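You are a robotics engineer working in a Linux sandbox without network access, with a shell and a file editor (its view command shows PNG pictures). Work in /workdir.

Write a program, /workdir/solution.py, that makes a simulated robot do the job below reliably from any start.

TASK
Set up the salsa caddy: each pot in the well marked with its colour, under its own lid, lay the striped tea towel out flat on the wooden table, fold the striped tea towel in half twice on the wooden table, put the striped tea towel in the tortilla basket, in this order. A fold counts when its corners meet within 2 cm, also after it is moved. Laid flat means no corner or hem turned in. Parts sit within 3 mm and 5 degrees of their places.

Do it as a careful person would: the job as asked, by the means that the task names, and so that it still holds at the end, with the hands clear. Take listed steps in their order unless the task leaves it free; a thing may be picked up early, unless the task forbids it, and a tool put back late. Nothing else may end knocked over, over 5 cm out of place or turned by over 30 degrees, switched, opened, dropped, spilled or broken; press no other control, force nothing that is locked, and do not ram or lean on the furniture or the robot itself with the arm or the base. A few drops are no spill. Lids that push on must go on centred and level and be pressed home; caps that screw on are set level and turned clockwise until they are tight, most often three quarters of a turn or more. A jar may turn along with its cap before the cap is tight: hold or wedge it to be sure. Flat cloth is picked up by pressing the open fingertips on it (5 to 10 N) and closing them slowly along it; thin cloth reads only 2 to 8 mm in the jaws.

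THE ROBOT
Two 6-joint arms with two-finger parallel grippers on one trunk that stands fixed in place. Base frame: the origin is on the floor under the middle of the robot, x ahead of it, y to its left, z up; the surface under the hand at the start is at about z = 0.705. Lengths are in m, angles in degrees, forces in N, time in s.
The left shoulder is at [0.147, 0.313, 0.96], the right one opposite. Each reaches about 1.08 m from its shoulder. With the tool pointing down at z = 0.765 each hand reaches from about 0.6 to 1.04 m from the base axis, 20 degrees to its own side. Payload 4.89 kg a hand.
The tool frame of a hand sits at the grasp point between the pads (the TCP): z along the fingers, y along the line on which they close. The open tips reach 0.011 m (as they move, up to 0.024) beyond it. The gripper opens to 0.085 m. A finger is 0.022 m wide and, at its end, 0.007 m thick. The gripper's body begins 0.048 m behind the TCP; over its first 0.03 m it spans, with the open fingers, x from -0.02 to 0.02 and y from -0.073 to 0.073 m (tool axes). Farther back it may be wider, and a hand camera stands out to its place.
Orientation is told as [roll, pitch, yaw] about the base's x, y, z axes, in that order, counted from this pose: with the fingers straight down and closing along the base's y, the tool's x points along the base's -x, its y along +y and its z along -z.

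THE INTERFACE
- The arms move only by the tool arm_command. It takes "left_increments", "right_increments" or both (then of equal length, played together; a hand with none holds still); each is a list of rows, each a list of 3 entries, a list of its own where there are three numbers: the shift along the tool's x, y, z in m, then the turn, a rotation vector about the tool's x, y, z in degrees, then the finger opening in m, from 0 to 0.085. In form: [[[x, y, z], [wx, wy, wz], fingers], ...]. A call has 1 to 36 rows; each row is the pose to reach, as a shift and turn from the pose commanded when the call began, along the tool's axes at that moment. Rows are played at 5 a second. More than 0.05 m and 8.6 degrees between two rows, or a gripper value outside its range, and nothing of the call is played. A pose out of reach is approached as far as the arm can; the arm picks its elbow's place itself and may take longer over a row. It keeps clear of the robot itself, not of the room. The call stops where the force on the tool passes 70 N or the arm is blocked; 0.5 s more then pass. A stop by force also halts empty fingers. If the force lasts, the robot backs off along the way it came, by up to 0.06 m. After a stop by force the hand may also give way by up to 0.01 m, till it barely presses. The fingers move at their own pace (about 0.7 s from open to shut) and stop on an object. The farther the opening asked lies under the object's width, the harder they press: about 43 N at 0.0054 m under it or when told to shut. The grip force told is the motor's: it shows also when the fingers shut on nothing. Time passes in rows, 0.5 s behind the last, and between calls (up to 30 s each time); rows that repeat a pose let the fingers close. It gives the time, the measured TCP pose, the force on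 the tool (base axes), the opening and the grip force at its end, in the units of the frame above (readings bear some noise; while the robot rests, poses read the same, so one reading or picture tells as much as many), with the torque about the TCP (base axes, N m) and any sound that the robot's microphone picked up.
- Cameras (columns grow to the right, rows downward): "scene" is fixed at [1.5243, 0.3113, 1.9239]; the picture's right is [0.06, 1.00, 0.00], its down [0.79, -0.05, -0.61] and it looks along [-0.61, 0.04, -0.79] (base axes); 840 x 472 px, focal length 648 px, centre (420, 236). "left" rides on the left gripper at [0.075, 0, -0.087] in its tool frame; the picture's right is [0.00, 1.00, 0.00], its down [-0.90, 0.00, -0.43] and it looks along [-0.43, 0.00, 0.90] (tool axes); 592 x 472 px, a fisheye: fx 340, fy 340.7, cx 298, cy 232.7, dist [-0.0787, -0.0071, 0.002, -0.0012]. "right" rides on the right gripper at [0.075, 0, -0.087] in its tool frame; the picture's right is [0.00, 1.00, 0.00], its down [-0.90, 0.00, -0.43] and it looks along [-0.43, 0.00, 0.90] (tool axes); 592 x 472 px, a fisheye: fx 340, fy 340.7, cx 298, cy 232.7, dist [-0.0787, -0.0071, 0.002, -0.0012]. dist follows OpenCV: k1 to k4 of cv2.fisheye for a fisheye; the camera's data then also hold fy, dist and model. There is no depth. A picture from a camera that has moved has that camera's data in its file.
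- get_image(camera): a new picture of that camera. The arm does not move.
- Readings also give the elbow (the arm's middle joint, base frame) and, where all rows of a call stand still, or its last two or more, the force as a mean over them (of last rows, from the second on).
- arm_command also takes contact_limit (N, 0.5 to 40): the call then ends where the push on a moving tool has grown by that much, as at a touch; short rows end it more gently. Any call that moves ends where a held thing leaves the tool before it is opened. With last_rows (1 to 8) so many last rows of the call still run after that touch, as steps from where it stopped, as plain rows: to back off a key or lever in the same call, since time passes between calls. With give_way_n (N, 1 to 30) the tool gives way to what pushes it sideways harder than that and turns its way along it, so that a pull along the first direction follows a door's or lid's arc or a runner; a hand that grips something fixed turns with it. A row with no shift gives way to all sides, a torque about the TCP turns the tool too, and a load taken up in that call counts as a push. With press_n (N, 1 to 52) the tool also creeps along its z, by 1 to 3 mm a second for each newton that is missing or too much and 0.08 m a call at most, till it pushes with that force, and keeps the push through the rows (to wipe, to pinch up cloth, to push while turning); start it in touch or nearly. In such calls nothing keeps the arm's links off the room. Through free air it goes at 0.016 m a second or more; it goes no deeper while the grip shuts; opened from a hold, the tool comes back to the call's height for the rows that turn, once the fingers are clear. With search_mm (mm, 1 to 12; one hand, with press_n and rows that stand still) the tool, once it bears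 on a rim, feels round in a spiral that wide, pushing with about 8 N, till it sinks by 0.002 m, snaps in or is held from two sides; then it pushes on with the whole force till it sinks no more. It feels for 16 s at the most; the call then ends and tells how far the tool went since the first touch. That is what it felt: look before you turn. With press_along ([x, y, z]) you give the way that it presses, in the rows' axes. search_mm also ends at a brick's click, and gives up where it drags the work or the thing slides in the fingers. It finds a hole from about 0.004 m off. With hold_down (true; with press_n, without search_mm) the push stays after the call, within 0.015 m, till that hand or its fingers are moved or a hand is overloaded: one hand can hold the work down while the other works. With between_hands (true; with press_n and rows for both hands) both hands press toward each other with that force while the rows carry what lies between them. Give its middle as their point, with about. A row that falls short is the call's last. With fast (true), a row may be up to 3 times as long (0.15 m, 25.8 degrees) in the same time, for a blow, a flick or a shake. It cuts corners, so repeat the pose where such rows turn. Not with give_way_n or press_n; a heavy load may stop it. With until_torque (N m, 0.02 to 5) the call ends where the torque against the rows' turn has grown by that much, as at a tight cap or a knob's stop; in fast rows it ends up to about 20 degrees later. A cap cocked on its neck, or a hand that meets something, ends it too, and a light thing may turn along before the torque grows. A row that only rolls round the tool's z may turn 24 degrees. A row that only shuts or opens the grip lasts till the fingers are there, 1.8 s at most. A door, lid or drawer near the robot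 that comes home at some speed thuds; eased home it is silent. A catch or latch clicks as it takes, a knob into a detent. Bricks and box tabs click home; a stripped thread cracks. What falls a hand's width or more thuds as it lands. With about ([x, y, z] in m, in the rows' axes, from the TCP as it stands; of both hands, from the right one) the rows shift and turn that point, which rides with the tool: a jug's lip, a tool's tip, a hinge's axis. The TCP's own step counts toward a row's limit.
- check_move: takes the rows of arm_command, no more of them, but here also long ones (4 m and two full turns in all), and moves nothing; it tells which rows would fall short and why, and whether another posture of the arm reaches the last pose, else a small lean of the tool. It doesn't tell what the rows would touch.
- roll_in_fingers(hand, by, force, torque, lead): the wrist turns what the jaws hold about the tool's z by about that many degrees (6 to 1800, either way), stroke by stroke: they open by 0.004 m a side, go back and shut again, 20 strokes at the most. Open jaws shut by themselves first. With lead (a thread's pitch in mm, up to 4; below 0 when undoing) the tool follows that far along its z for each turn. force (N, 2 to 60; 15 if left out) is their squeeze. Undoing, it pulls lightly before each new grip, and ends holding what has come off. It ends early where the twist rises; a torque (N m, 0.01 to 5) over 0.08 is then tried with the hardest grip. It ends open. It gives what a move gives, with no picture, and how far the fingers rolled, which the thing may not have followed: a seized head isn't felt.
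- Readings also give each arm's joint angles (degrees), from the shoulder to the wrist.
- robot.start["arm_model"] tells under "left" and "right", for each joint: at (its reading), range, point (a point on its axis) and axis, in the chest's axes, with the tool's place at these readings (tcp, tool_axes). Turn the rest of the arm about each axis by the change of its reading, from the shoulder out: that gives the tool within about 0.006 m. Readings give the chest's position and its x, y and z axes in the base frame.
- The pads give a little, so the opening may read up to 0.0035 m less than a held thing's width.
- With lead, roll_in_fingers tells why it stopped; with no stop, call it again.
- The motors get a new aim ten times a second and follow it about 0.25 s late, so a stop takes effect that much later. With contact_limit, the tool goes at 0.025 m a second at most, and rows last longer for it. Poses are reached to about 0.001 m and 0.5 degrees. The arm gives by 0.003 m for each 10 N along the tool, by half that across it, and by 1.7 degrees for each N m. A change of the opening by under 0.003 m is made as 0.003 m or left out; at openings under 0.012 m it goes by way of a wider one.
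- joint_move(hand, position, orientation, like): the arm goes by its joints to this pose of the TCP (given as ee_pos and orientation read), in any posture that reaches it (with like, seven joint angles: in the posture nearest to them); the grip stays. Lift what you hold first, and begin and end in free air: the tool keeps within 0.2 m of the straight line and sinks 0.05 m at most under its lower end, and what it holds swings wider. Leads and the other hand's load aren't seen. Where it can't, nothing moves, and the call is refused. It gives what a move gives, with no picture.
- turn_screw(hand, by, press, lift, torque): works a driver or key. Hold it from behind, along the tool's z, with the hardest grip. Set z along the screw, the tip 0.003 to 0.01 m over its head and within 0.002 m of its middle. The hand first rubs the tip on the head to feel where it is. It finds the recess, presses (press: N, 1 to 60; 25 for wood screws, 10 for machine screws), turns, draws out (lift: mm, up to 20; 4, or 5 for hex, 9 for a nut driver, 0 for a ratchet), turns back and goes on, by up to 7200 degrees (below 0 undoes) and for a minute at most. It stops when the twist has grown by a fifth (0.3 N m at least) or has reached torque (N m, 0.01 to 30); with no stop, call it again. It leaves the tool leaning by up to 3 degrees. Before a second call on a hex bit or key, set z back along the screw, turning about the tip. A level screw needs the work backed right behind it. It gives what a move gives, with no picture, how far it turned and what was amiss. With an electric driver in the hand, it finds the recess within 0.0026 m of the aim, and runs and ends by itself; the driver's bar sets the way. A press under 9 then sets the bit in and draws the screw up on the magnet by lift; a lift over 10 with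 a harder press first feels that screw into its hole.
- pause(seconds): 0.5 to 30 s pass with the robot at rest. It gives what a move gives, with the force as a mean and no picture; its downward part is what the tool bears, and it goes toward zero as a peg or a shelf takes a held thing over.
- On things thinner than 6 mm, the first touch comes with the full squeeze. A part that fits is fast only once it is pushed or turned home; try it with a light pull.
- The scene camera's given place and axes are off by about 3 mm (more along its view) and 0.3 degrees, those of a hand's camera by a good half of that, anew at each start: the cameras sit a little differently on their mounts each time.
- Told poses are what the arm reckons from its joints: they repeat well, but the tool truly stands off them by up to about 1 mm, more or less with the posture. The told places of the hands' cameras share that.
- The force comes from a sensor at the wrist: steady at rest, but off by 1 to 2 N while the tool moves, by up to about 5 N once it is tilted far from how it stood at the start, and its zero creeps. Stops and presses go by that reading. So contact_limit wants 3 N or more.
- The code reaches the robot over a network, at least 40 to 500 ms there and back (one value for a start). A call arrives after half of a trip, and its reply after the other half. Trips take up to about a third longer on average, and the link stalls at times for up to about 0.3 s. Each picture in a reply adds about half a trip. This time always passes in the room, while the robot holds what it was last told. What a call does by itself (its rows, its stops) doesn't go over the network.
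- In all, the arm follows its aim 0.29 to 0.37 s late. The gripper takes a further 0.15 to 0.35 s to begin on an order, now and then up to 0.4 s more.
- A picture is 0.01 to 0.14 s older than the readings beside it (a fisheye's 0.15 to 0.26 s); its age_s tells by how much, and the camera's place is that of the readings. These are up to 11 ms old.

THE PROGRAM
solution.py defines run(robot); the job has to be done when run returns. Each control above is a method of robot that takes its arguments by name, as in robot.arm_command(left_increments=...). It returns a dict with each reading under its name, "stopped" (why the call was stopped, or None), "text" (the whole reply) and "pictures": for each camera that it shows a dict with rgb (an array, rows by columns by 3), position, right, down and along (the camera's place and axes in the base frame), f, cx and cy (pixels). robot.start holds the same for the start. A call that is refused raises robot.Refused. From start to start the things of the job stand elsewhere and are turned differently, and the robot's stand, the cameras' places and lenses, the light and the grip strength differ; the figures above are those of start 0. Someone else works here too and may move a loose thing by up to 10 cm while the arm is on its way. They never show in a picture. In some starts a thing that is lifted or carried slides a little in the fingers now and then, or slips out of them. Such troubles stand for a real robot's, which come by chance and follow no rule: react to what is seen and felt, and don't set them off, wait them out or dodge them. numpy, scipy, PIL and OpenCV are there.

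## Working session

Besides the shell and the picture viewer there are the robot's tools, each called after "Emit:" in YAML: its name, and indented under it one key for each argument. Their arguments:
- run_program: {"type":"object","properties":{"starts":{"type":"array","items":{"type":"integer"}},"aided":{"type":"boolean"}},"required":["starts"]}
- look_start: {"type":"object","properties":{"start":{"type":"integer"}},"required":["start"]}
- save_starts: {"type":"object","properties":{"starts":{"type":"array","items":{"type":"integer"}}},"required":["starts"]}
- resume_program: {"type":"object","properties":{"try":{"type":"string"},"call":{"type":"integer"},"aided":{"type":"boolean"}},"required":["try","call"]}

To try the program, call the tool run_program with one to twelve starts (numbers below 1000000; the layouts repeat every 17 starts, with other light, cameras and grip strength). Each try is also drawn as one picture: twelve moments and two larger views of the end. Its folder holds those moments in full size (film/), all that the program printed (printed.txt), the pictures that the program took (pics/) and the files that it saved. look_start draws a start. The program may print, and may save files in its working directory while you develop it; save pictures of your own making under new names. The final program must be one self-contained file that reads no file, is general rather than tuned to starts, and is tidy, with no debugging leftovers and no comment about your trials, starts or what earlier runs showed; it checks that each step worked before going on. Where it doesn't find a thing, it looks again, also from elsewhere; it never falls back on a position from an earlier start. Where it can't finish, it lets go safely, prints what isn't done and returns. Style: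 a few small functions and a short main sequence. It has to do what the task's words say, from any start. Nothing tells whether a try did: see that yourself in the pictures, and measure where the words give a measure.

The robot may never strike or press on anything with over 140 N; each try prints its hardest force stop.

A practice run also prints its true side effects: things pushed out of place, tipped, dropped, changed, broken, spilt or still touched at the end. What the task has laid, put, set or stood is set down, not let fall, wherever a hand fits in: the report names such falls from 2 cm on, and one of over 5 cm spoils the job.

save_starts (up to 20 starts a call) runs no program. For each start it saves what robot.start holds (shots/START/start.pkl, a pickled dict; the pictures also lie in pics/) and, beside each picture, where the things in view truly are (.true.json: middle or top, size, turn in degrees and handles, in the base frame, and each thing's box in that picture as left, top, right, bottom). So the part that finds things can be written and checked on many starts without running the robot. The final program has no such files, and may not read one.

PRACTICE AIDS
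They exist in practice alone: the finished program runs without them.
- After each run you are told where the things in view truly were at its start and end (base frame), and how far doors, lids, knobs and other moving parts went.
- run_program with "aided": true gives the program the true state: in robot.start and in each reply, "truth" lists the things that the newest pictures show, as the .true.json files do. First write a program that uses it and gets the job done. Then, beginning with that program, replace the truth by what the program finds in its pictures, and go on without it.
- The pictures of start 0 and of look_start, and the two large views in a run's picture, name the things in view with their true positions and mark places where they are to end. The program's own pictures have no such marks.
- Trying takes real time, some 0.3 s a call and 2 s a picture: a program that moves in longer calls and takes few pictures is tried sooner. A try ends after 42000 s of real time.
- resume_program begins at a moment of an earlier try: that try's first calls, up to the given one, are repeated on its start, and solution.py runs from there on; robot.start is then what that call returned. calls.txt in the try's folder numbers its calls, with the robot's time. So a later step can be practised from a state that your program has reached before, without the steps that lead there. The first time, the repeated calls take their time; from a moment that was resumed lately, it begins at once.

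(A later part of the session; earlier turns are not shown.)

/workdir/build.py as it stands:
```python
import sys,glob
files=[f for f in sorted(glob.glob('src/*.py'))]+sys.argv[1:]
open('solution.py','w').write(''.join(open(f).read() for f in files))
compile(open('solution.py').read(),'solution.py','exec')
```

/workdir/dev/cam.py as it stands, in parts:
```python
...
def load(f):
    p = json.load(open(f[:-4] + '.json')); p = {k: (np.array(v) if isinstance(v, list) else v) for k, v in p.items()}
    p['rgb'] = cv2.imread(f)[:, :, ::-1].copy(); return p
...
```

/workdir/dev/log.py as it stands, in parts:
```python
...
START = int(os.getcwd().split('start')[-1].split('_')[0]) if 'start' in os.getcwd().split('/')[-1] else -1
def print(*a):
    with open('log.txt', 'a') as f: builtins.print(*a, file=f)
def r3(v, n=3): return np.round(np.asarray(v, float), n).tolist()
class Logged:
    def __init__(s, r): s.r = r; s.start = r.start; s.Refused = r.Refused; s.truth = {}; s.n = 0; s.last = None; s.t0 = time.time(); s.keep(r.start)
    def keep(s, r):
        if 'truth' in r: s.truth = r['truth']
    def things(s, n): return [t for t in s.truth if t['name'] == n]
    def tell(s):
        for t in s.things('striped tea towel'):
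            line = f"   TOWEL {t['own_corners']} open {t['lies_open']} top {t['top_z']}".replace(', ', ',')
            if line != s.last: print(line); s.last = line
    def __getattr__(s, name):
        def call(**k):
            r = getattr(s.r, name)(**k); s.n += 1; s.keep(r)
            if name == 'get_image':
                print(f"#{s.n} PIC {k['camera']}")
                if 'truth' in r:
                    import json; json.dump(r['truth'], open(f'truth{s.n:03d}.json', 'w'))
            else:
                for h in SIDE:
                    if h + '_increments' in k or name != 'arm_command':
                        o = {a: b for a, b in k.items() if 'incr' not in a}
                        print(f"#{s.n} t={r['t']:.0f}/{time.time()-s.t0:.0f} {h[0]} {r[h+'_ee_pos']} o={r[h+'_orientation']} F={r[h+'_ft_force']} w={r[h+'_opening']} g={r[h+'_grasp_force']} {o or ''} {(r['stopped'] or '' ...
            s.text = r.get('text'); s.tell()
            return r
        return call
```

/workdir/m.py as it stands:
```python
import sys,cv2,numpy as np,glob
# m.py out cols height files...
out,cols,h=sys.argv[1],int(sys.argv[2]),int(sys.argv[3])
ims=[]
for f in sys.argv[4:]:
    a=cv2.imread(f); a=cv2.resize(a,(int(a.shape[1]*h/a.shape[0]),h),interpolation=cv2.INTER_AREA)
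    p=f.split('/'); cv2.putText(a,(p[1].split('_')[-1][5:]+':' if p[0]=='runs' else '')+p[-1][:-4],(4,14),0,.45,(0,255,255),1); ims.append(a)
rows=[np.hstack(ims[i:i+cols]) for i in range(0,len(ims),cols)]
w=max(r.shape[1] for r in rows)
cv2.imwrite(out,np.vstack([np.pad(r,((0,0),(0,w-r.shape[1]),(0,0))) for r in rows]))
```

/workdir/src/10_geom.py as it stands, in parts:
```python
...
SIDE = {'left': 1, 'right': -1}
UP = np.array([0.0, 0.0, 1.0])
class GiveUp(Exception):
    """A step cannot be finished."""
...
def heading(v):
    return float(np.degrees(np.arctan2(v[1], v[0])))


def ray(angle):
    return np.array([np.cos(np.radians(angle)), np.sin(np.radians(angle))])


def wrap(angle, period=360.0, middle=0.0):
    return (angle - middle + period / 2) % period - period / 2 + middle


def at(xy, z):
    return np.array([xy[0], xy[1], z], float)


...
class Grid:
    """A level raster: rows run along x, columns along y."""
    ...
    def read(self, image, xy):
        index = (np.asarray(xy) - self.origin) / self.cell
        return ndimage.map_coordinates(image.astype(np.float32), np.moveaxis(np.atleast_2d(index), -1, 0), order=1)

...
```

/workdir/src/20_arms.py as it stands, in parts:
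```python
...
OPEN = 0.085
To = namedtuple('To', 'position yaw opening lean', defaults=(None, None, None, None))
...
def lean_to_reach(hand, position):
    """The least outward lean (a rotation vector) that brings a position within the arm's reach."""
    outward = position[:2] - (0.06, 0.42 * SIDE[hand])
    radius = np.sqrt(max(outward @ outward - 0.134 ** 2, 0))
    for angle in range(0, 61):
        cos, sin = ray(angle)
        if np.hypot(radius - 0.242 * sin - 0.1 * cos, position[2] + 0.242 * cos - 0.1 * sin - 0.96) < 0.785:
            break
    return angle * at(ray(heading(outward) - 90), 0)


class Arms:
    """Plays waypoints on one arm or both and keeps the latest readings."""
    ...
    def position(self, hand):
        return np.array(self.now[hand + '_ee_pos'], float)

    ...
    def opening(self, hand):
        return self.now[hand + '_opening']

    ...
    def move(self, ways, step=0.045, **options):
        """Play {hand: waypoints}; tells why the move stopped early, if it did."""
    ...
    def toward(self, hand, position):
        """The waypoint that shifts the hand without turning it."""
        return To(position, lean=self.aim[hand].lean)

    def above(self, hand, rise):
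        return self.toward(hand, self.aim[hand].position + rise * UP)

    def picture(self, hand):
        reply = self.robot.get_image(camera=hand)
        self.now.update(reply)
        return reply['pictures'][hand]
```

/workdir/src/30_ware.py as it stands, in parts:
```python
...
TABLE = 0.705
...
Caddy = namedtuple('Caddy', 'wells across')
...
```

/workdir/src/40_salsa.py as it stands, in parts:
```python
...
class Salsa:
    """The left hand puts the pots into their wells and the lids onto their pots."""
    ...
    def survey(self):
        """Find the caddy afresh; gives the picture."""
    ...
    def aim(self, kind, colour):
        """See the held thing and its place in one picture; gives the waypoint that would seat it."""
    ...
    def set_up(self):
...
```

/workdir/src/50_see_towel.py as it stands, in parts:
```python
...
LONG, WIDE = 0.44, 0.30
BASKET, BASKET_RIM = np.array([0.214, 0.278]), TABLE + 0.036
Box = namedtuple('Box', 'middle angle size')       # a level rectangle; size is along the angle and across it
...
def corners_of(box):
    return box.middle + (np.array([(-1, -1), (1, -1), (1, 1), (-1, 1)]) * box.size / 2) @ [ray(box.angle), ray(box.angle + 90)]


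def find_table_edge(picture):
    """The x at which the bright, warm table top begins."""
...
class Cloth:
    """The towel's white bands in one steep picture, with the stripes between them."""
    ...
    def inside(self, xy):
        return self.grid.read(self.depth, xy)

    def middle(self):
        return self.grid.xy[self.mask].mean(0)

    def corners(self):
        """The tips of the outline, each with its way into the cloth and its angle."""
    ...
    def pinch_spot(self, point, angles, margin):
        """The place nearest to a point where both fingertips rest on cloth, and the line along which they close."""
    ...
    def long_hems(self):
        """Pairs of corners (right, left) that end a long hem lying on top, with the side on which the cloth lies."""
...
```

```bash
cd /workdir && ls runs/007_start0; python3 -c "
import json,glob
for f in sorted(glob.glob('runs/007_start0/truth*.json'))[:4]+sorted(glob.glob('runs/007_start5/truth*.json'))[:3]:
    for t in json.load(open(f)):
        if 'basket' in t['name'] or 'shorts' in t['name']: print(f[5:],t)
"; python3 m.py viz/a.png 4 330 runs/005_start11/pics/028_left.png runs/004_start0/pics/031_left.png runs/004_start0/pics/041_left.png runs/004_start0/pics/037_scene.png  runs/004_start1/pics/0[34]*_left.png runs/004_start8/pics/0[34]*_left.png
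```

```text
calls.txt
film
film.png
log.txt
pics
printed.txt
solution.py
truth002.json
truth004.json
truth006.json
truth008.json
truth010.json
truth014.json
truth018.json
truth020.json
truth024.json
truth029.json
truth031.json
truth035.json
truth040.json
truth042.json
truth046.json
truth050.json
truth052.json
truth056.json
truth060.json
truth062.json
truth066.json
truth070.json
truth072.json
007_start0/truth002.json {'name': 'tortilla basket', 'top': [0.87, 0.339, 0.709], 'size': [0.278, 0.214], 'yaw': -99.0}
007_start0/truth002.json {'name': 'teal gym shorts', 'centre': [0.52, -0.133, 0.74], 'corners': [[0.569, -0.012, 0.707], [0.441, -0.014, 0.709], [0.48, -0.248, 0.706], [0.61, -0.202, 0.748]], 'top_z': 0.827, 'own_corners': [[0.569, -0.144, 0.706], [0.564, -0.027, 0.706], [0.453, -0.014, 0.71], [0.43, -0.162, 0.707]], 'lies_open': 0.18, 'neck': [0.499, -0.056, 0.706]}
007_start0/truth004.json {'name': 'tortilla basket', 'top': [0.87, 0.339, 0.709], 'size': [0.278, 0.214], 'yaw': -99.0}
007_start0/truth004.json {'name': 'teal gym shorts', 'centre': [0.52, -0.133, 0.74], 'corners': [[0.569, -0.012, 0.707], [0.441, -0.014, 0.709], [0.48, -0.248, 0.706], [0.61, -0.202, 0.748]], 'top_z': 0.827, 'own_corners': [[0.569, -0.144, 0.706], [0.564, -0.027, 0.706], [0.453, -0.014, 0.71], [0.43, -0.162, 0.707]], 'lies_open': 0.18, 'neck': [0.499, -0.056, 0.706]}
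007_start0/truth006.json {'name': 'tortilla basket', 'top': [0.87, 0.339, 0.709], 'size': [0.278, 0.214], 'yaw': -99.0}
007_start0/truth006.json {'name': 'tortilla basket', 'centre': [0.87, 0.339, 0.725], 'size': [0.29, 0.226, 0.04], 'yaw': -99.0, 'tilt': 0, 'foot_top_z': [0.705, 0.745]}
007_start0/truth006.json {'name': 'teal gym shorts', 'centre': [0.52, -0.133, 0.74], 'corners': [[0.569, -0.012, 0.707], [0.441, -0.014, 0.709], [0.48, -0.248, 0.706], [0.61, -0.202, 0.748]], 'top_z': 0.827, 'own_corners': [[0.569, -0.144, 0.706], [0.564, -0.027, 0.706], [0.453, -0.014, 0.71], [0.43, -0.162, 0.707]], 'lies_open': 0.18, 'neck': [0.499, -0.056, 0.706]}
007_start0/truth008.json {'name': 'tortilla basket', 'top': [0.87, 0.339, 0.709], 'size': [0.278, 0.214], 'yaw': -99.0}
007_start0/truth008.json {'name': 'teal gym shorts', 'centre': [0.52, -0.133, 0.74], 'corners': [[0.569, -0.012, 0.707], [0.441, -0.014, 0.709], [0.48, -0.248, 0.706], [0.61, -0.202, 0.748]], 'top_z': 0.827, 'own_corners': [[0.569, -0.144, 0.706], [0.564, -0.027, 0.706], [0.453, -0.014, 0.71], [0.43, -0.162, 0.707]], 'lies_open': 0.18, 'neck': [0.499, -0.056, 0.706]}
007_start5/truth002.json {'name': 'tortilla basket', 'top': [0.79, 0.19, 0.709], 'size': [0.278, 0.214], 'yaw': -87.0}
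007_start5/truth002.json {'name': 'teal gym shorts', 'centre': [0.47, -0.283, 0.74], 'corners': [[0.519, -0.162, 0.707], [0.391, -0.164, 0.709], [0.43, -0.398, 0.706], [0.56, -0.352, 0.748]], 'top_z': 0.827, 'own_corners': [[0.519, -0.294, 0.706], [0.514, -0.177, 0.706], [0.403, -0.164, 0.71], [0.38, -0.312, 0.707]], 'lies_open': 0.18, 'neck': [0.449, -0.206, 0.706]}
007_start5/truth004.json {'name': 'tortilla basket', 'top': [0.79, 0.19, 0.709], 'size': [0.278, 0.214], 'yaw': -87.0}
007_start5/truth004.json {'name': 'teal gym shorts', 'centre': [0.47, -0.283, 0.74], 'corners': [[0.519, -0.162, 0.707], [0.391, -0.164, 0.709], [0.43, -0.398, 0.706], [0.56, -0.352, 0.748]], 'top_z': 0.827, 'own_corners': [[0.519, -0.294, 0.706], [0.514, -0.177, 0.706], [0.403, -0.164, 0.71], [0.38, -0.312, 0.707]], 'lies_open': 0.18, 'neck': [0.449, -0.206, 0.706]}
007_start5/truth006.json {'name': 'tortilla basket', 'top': [0.79, 0.19, 0.709], 'size': [0.278, 0.214], 'yaw': -87.0}
007_start5/truth006.json {'name': 'tortilla basket', 'centre': [0.79, 0.19, 0.725], 'size': [0.29, 0.226, 0.04], 'yaw': -87.0, 'tilt': 0, 'foot_top_z': [0.705, 0.745]}
007_start5/truth006.json {'name': 'teal gym shorts', 'centre': [0.47, -0.283, 0.74], 'corners': [[0.519, -0.162, 0.707], [0.391, -0.164, 0.709], [0.43, -0.398, 0.706], [0.56, -0.352, 0.748]], 'top_z': 0.827, 'own_corners': [[0.519, -0.294, 0.706], [0.514, -0.177, 0.706], [0.403, -0.164, 0.71], [0.38, -0.312, 0.707]], 'lies_open': 0.18, 'neck': [0.449, -0.206, 0.706]}
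```

View /workdir/viz/a.png

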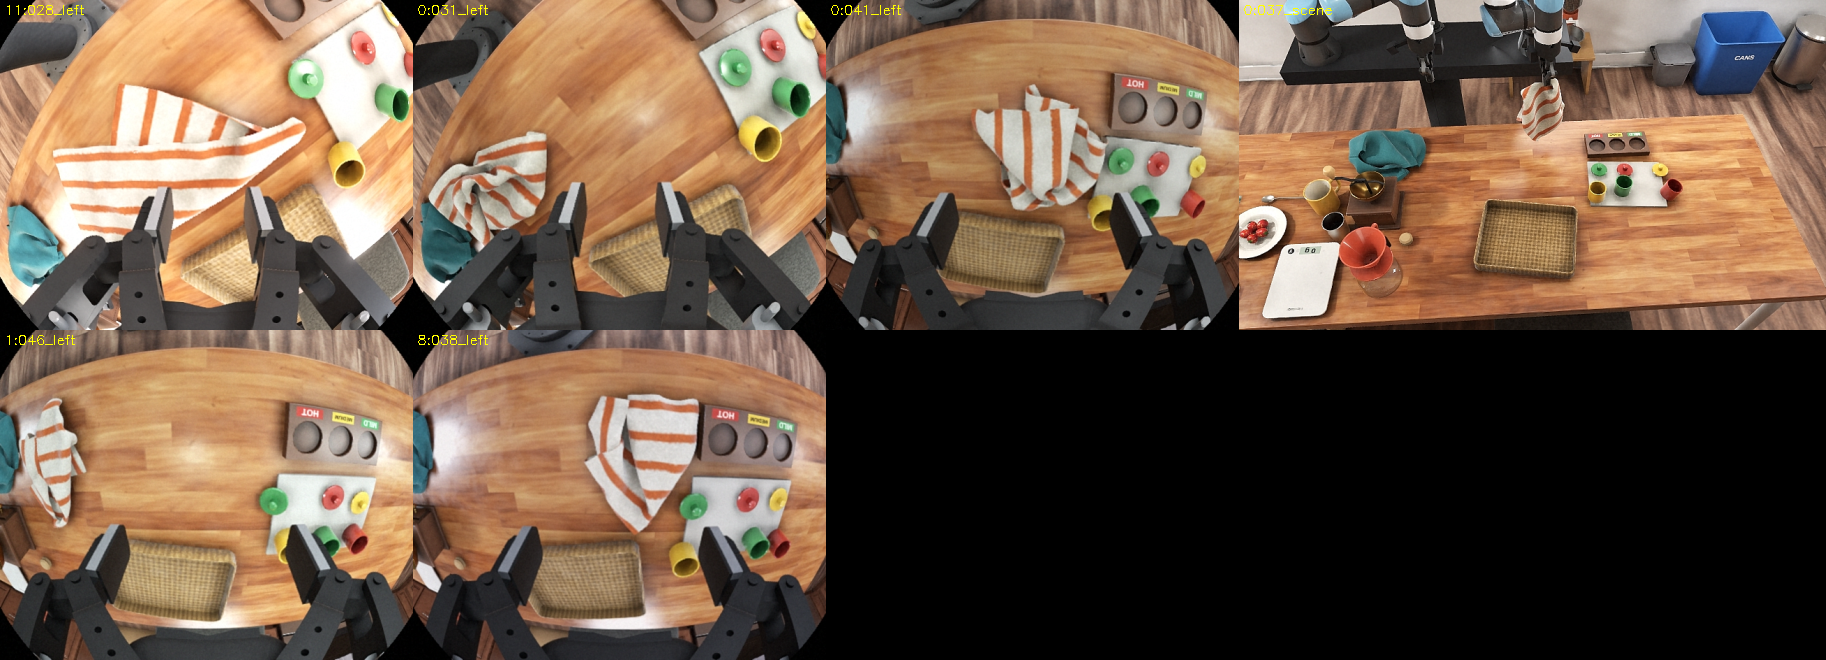

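```bash
cd /workdir && sed -i 's/0.96) < 0.785:/0.96) < 0.8:/' src/20_arms.py && cat > src/60_towel.py <<'EOF'


# ---------------------------------------------------------------- handling the towel

PINCH, TOUCH = 0.04, TABLE + 0.026          # the opening for a pinch; the TCP's height with the fingertips on the table
OTHER = {'left': 'right', 'right': 'left'}


class Lost(Exception):
    """The towel is not in the fingers as it should be."""


class Towel:
    """Works on the towel in the room between the table's edge, the caddy and the basket."""

    def __init__(self, arms, caddy):
        wells = np.array(list(caddy.wells.values()))
        self.arms, self.holding, self.last_side = arms, set(), 0
        self.edge, self.y = wells[:, 0].mean() - 0.14, wells[:, 1].min() - LONG / 2 - 0.11
        self.far = self.edge + WIDE

    # looking

    def aside(self, hand):
        return To(at((self.edge + 0.12, self.y + 0.42 * SIDE[hand]), 1.08), 0, OPEN)

    def view(self, xy, z=TABLE + 0.455, yaw=0):
        self.arms.move({'left': [To(at(xy, z), yaw, OPEN)], 'right': [self.aside('right')]})
        return self.arms.picture('left')

    def room(self):
        return Grid((self.edge, self.far + 0.02), (self.y - 0.31, self.y + 0.31), 0.002)

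    def look(self):
        for shift in ((0, 0), (0.05, 0.1), (0.05, -0.1)):
            cloth = Cloth(self.view(np.add((self.edge + 0.175, self.y), shift)), self.room())
            if cloth.area > 0.008:
                return cloth
        raise GiveUp('the towel is not to be seen')

    def find_edge(self):
        for shift in (0, -0.08, 0.08):
            edge = find_table_edge(self.view((self.edge + 0.175 + shift, self.y)))
            if edge:
                return edge + 0.004
        raise GiveUp("the table's edge is not to be seen")

    def find_basket(self):
        for shift in ((0, 0), (-0.05, 0.15), (-0.05, -0.15)):
            near = np.add((self.edge + 0.46, self.y + 0.07), shift)
            basket = find_basket(self.view(near - (0.04, 0), TABLE + 0.345), near)
            if basket:
                return basket._replace(middle=basket.middle + 0.006)
        raise GiveUp('the tortilla basket is not to be seen')

    def make_room(self):
        """Square the basket up and ease it back a little if the towel would not fit before it."""
        self.edge, basket, arms = self.find_edge(), self.find_basket(), self.arms
        if corners_of(basket)[:, 0].min() < self.edge + WIDE + 0.065:
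            wall = (BASKET[1] + 0.006) / 2
            grasp = at(basket.middle + wall * ray(basket.angle + 90), TABLE + 0.04)
            goal = at(basket.middle + (np.clip(self.edge + 0.495 - basket.middle[0], 0, 0.035), wall), grasp[2])
            arms.move({'left': [To(grasp + 0.1 * UP, basket.angle, 0.055), To(grasp + 0.035 * UP)]})
            if not arms.move({'left': [To(grasp)]}, step=0.005, contact_limit=5):
                arms.move({'left': [To(opening=0.002)]})
                if 0.003 < arms.opening('left') < 0.02:
                    arms.move({'left': [To(goal, 0)]}, step=0.008)
                arms.move({'left': [To(opening=0.04)]})
            arms.move({'left': [arms.above('left', 0.08)]})
            basket = self.find_basket()
        self.far = min(corners_of(basket)[:, 0].min() - 0.025, self.edge + WIDE + 0.04)

    # taking hold, carrying and letting go

    def holds(self, hand):
        return self.arms.opening(hand) > 0.0004

    def carry(self, ways, step=0.035):
        if self.arms.move(ways, step) or not all(map(self.holds, self.holding)):
            raise Lost

    def pinch(self, spots, draw=0.0, force=6):
        """Gather cloth at {hand: (xy, yaw)}; meanwhile the hands may draw together, to leave the cloth between them be."""
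        arms = self.arms
        self.carry({hand: [To(at(xy, TOUCH + 0.11), yaw, PINCH), To(at(xy, TOUCH + 0.018))] for hand, (xy, yaw) in spots.items()}, 0.045)
        arms.move({hand: [arms.above(hand, -0.022)] for hand in spots}, step=0.005, contact_limit=4)
        arms.move({hand: [To(), To()] for hand in spots}, press_n=force)
        arms.move({hand: [arms.toward(hand, arms.aim[hand].position - draw * SIDE[hand] * at(ray(yaw + 90), 0))._replace(opening=0)]
                   for hand, (_, yaw) in spots.items()}, step=0.004)
        arms.move({hand: [arms.above(hand, 0.03)] for hand in spots}, step=0.015)
        self.holding |= set(filter(self.holds, spots))
        return self.holding >= set(spots)

    def abreast(self, span, *way):
        """Waypoints (x, z) for both hands, side by side."""
        return {hand: [To(at((x, self.y + span / 2 * side), z), 0) for x, z in way] for hand, side in SIDE.items()}

    def stretch(self, x, z, most):
        """Hold the towel up between the hands and part them till it is taut; gives the span."""
        def span():
            return np.linalg.norm(self.arms.position('left') - self.arms.position('right'))
        self.carry(self.abreast(span() - 0.015, (x, z)))
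        self.arms.move(self.abreast(most, (x, z)), step=0.005, contact_limit=3)
        if not all(map(self.holds, SIDE)):
            raise Lost
        return span() - 0.004

    def spread(self, span, *way):
        """Draw the stretched towel down onto the table; the outer fingers stroke the pinched ends flat as they open."""
        arms, x = self.arms, way[-1][0]
        self.carry(self.abreast(span, *way, (x, TOUCH + 0.003)), 0.03)
        arms.move({hand: [To()] + [way[0]._replace(opening=PINCH)] for hand, way in self.abreast(span + PINCH, (x, TOUCH + 0.003)).items()},
                  step=0.004, press_n=3)
        self.rise()

    def rise(self):
        self.arms.move({hand: [self.arms.above(hand, 0.09)] for hand in self.holding})
        self.holding = set()

    def put_down(self):
        """Lay whatever is still held down in the middle of the room and let go."""
        arms = self.arms
        self.holding = set(filter(self.holds, self.holding))
        for hand in set(SIDE) - self.holding:
            arms.move({hand: [To(opening=PINCH), To(at(arms.position(hand), max(arms.position(hand)[2], 0.9))), self.aside(hand)]})
        if self.holding:
            arms.move({hand: [To(at((self.edge + 0.16, self.y + y * SIDE[hand]), z), 0) for y, z in ((0.06, 1.0), (0.17, TOUCH + 0.015))]
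                       for hand in self.holding})
            arms.move({hand: [To(opening=PINCH)] for hand in self.holding})
            self.rise()

    # laying it out flat

    def take_tip(self, cloth, tip, hand, attempt):
        angles = wrap(heading(tip.inward), middle=-90 * SIDE[hand]) + np.array([0, -20, 20])
        xy, angle = cloth.pinch_spot(tip.point, angles, 0.004 + 0.003 * attempt)
        return self.pinch({hand: (xy, np.clip(angle + 90 * SIDE[hand], -110, 110))}, force=6 + attempt)

    def take_tail(self, holder):
        """Let the towel hang from one hand, lay its lowest corner out and take that with the other hand."""
        hand, x, side = OTHER[holder], self.edge + 0.14, SIDE[holder]
        self.carry({holder: [To(at((x, self.y - 0.07 * side), TOUCH + 0.53), 0), To(), To()], hand: [self.aside(hand)]}, 0.045)
        self.carry({holder: [To(at((x, self.y + 0.22 * side), TOUCH + 0.24))]}, 0.03)
        for attempt in range(3):
            self.carry({hand: [To(at((x + 0.04, self.y - 0.1 * side), TABLE + 0.3), 0, OPEN)]}, 0.045)
            cloth = Cloth(self.arms.picture(hand), self.room())
            if cloth.area > 0.003:
                tip = max(cloth.corners(), key=lambda corner: -side * corner.point[1] - corner.angle / 2000)
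                if self.take_tip(cloth, tip, hand, attempt):
                    return
        raise Lost

    def open_up(self, cloth, attempt):
        """Stretch the towel between opposite corners and lay it down, which brings a long hem to the top."""
        tips = sorted(cloth.corners(), key=lambda corner: corner.angle)
        tip = tips[attempt // 2 % 3]
        holder = 'right' if tip.point[1] < cloth.middle()[1] else 'left'
        self.arms.move({OTHER[holder]: [self.aside(OTHER[holder])]})
        if not self.take_tip(cloth, tip, holder, attempt % 2):
            raise Lost
        for swaps_left in (2, 1, 0):
            self.take_tail(holder)
            span = self.stretch(self.edge + 0.2, TOUCH + 0.31, np.hypot(LONG, WIDE) - 0.05)
            print('   SPAN', r3(span))
            if span > LONG - 0.05 or not swaps_left:
                break
            self.arms.move({holder: [To(opening=PINCH)]})
            holder = OTHER[holder]
            self.holding = {holder}
        self.spread(span, (self.edge + 0.38, TOUCH + 0.29), (self.edge + 0.08, TOUCH + 0.025), (self.edge + 0.05, TOUCH + 0.01))
        self.last_side = 0

    def lay_by_hem(self, cloth, right, left, side):
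        """Lift the towel by the ends of a long hem and draw it onto the table again, the same face up."""
        angle = heading(left.point - right.point)
        spots = {hand: (cloth.pinch_spot(corner.point, [angle], 0.004)[0], angle - 90) for hand, corner in (('right', right), ('left', left))}
        if not self.pinch(spots, draw=PINCH / 2):
            raise Lost
        high, self.last_side = TOUCH + WIDE + 0.045, side
        span = self.stretch(self.edge + 0.16, high, LONG - 0.06)
        print('   SPAN', r3(span), side)
        if side > 0:
            start, end = max(self.edge - 0.04, 0.31), self.far - 0.012
            self.spread(span, (start, high), (start, high - 0.1), (end - 0.03, TOUCH + 0.025), (end, TOUCH + 0.01))
        else:
            end = max(self.far - WIDE, self.edge + 0.01) + 0.012
            self.spread(span, (end + WIDE + 0.11, high), (end + 0.03, TOUCH + 0.025), (end, TOUCH + 0.01))

    def flatten(self):
        hem_passes = misses = 0
        for _ in range(14):
            cloth = self.look()
            if lies_flat(cloth):
                return cloth.box()
            hems = sorted(cloth.long_hems(), key=lambda hem: -hem[0] + 0.025 * (hem[3] == self.last_side))
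            print('LOOK', r3(cloth.area / LONG / WIDE), [(r3(h[0]), r3(h[1].point), r3(h[2].point), h[3]) for h in hems])
            try:
                if hems and hem_passes < 5:
                    hem_passes += 1
                    self.lay_by_hem(cloth, *hems[0][1:])
                else:
                    self.open_up(cloth, misses)
                    hem_passes = misses = 0
            except Lost:
                print('LOST')
                misses += 1
                self.put_down()
        raise GiveUp('the towel does not lie flat')

    # folding and stowing

    def trail(self, ends, way, length, floor=TOUCH, run_up=0.07):
        """Let the towel hang from its pinched fold, lay it down behind the hands, and push the fold over on leaving."""
        arms, high = self.arms, floor + length + 0.03
        self.carry({hand: [To(at(arms.position(hand), high))] for hand in ends}, 0.025)
        self.carry({hand: [To(at(xy - (length + run_up) * way, high), yaw), To(), To(), To()] for hand, (xy, yaw) in ends.items()}, 0.025)
        self.carry({hand: [To(at(xy - 0.025 * way, floor + 0.025)), To(at(xy, floor + 0.008))] for hand, (xy, _) in ends.items()}, 0.02)
        arms.move({hand: [To(opening=0.02)] for hand in ends})
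        arms.move({hand: [arms.toward(hand, at(xy + 0.035 * way, floor + 0.008))] for hand, (xy, _) in ends.items()}, step=0.012)
        self.rise()

    def fold_lengthwise(self, box):
        half = box.size[1] / 2 - 0.025
        if not self.pinch({hand: (box.middle + side * half * ray(box.angle + 90), box.angle + 90 * side) for hand, side in SIDE.items()}):
            raise Lost
        self.trail({hand: (np.array([self.edge + 0.1, self.y + side * half]), 90 * side) for hand, side in SIDE.items()}, ray(180), WIDE / 2)

    def fold_across(self, box):
        if not self.pinch({'left': (box.middle, box.angle)}, force=8):
            raise Lost
        self.trail({'left': (np.array([self.edge + 0.17, self.y + 0.12]), 0)}, ray(90), LONG / 2)

    def stow(self, box, basket):
        if not self.pinch({'left': (box.middle + (box.size[1] / 2 - 0.035) * ray(box.angle + 90), box.angle)}, force=8):
            raise Lost
        way = ray(basket.angle + 90)
        self.trail({'left': (basket.middle + 0.065 * way, basket.angle)}, way, LONG / 2, TOUCH + 0.004, 0.03)
EOF
cat >> src/50_see_towel.py <<'EOF'


def lies_flat(cloth):
    box = cloth.box()
    gaps = -cloth.inside(corners_of(box))
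    print('   FLAT?', r3(box.middle), r3(box.angle, 1), r3(box.size), r3(gaps), r3(cloth.area / box.size.prod()))
    return np.all(np.abs(box.size - (WIDE, LONG)) < 0.012) and gaps.max() < 0.012
EOF
python3 - <<'EOF'
s=open('/workdir/dev/log.py').read()
s=s.replace("class Logged:","LIMIT = 2400\nclass TimeUp(Exception): pass\nclass Logged:").replace("            r = getattr(s.r, name)(**k);","            if time.time() - s.t0 > LIMIT: raise TimeUp\n            r = getattr(s.r, name)(**k);")
open('/workdir/dev/log.py','w').write(s)
EOF
cat > dev/e9.py <<'EOF'

def towel_truth(robot): return robot.things('striped tea towel')[0]
def true_box(robot):
    c = np.array(towel_truth(robot)['own_corners'])[:, :2]
    m, s, a = cv2.minAreaRect(np.float32(1000 * c))
    return Box(np.array(m) / 1000, wrap(a, 90), np.array(s)[::1 if abs(wrap(a, 180)) < 45 else -1] / 1000)
def run(robot):
    global lies_flat
    robot = Logged(robot); arms = Arms(robot)
    arms.move({'right': [To([.45, -.25, 1.1], 0)], 'left': [To([.605, .55, 1.05], 0)]})
    try:
        salsa = Salsa(arms)
        if START >= 20:
            salsa.set_up(); builtins.print('done', robot.n); return
        salsa.survey(); t = Towel(arms, salsa.caddy); t.make_room(); print('ROOM', r3([t.edge, t.far, t.y]), robot.things('tortilla basket'))
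        seen_flat = lies_flat
        lies_flat = lambda cloth: (seen_flat(cloth), towel_truth(robot)['lies_open'] >= .95)[1]
        box = t.flatten(); print('FLAT', box); builtins.print('flat', robot.n)
        seen_flat(Cloth(t.view(box.middle, yaw=180), t.room())); t.view(box.middle)
        t.fold_lengthwise(true_box(robot)); c = t.look(); seen_flat(c); print('FOLD1')
        t.fold_across(c.box()); c = t.look(); seen_flat(c); print('FOLD2')
        t.stow(c.box(), t.find_basket()); t.find_basket(); print('STOWED')
        builtins.print('done', robot.n)
    except (GiveUp, TimeUp, Lost) as e:
        builtins.print('GIVE UP', repr(e))
EOF
python3 build.py dev/log.py dev/e9.py && python3 mock.py 0; tail -5 /tmp/mock_start0/log.txt
```

```text
GIVE UP GiveUp('the towel does not lie flat')
ok, t 578
#322 t=575/4 r [0.431,0.0306,0.734] o=[0.0,-0.0,0.0] F=[0,0,0] w=0.002 g=0  
#323 t=577/4 l [0.4308,0.5293,0.734] o=[0.0,0.0,0.0] F=[0,0,0] w=0.04 g=0 {'press_n': 3} 
#323 t=577/4 r [0.431,0.0106,0.734] o=[0.0,-0.0,0.0] F=[0,0,0] w=0.04 g=0 {'press_n': 3} 
#324 t=578/5 l [0.4308,0.5293,0.824] o=[0.0,0.0,0.0] F=[0,0,0] w=0.04 g=0  
#324 t=578/5 r [0.431,0.0106,0.824] o=[0.0,-0.0,0.0] F=[0,0,0] w=0.04 g=0  
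```

```bash
cd /workdir && cat > dev/reach.py <<'EOF'

def run(robot):
    robot = Logged(robot); arms = Arms(robot)
    class C:
        def pinch_spot(s, p, a, m): return p, a[0]
    for ex, yc in ((.336, .119), (.486, .269), (.336, .269), (.486, .119)):
        builtins.print('layout', ex, yc)
        t = Towel(arms, Caddy({'a': np.array([ex + .14, yc + .33])}, None)); t.far = ex + .335
        K = lambda x, y: Corner(np.array([ex + x, yc + y]), ray(90), 90)
        t.view((ex + .175, yc))
        for name, f in dict(hem1=lambda: t.lay_by_hem(C(), K(.06, -.22), K(.27, .1), 1), hem2=lambda: t.lay_by_hem(C(), K(.27, -.1), K(.06, .22), 1), hem3=lambda: t.lay_by_hem(C(), K(.05, -.19), K(.05, .19), -1),
            tailr=lambda: t.take_tail('right'), diag=lambda: t.spread(.47, (ex + .38, TOUCH + .29), (ex + .08, TOUCH + .025)), taill=lambda: t.take_tail('left'),
            f1=lambda: t.fold_lengthwise(Box(np.array([ex + .18, yc]), 0, np.array([.3, .44]))), f2=lambda: t.fold_across(Box(np.array([ex + .18, yc]), 0, np.array([.15, .44]))),
            stow=lambda: t.stow(Box(np.array([ex + .18, yc]), 0, np.array([.15, .22])), Box(np.array([ex + .5, yc + .08]), 0, BASKET))).items():
            builtins.print(name)
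            try: f()
            except Lost: builtins.print('lost')
EOF
python3 build.py dev/log.py dev/reach.py && python3 mock.py 0 | tr '\n' ' ' | sed 's/layout/\nlayout/g'
```

```text
layout 0.336 0.119 hem1 hem2 hem3 tailr diag taill f1 f2 stow 
layout 0.486 0.269 hem1 hem2 hem3 tailr diag taill f1 f2 stow 
layout 0.336 0.269 hem1 hem2 hem3 tailr diag taill f1 f2 stow 
layout 0.486 0.119 hem1 hem2 hem3 tailr diag taill f1 f2 stow ok, t 646 
```

```bash
cd /workdir && python3 build.py dev/log.py dev/e9.py
```

```text
(no output)
```

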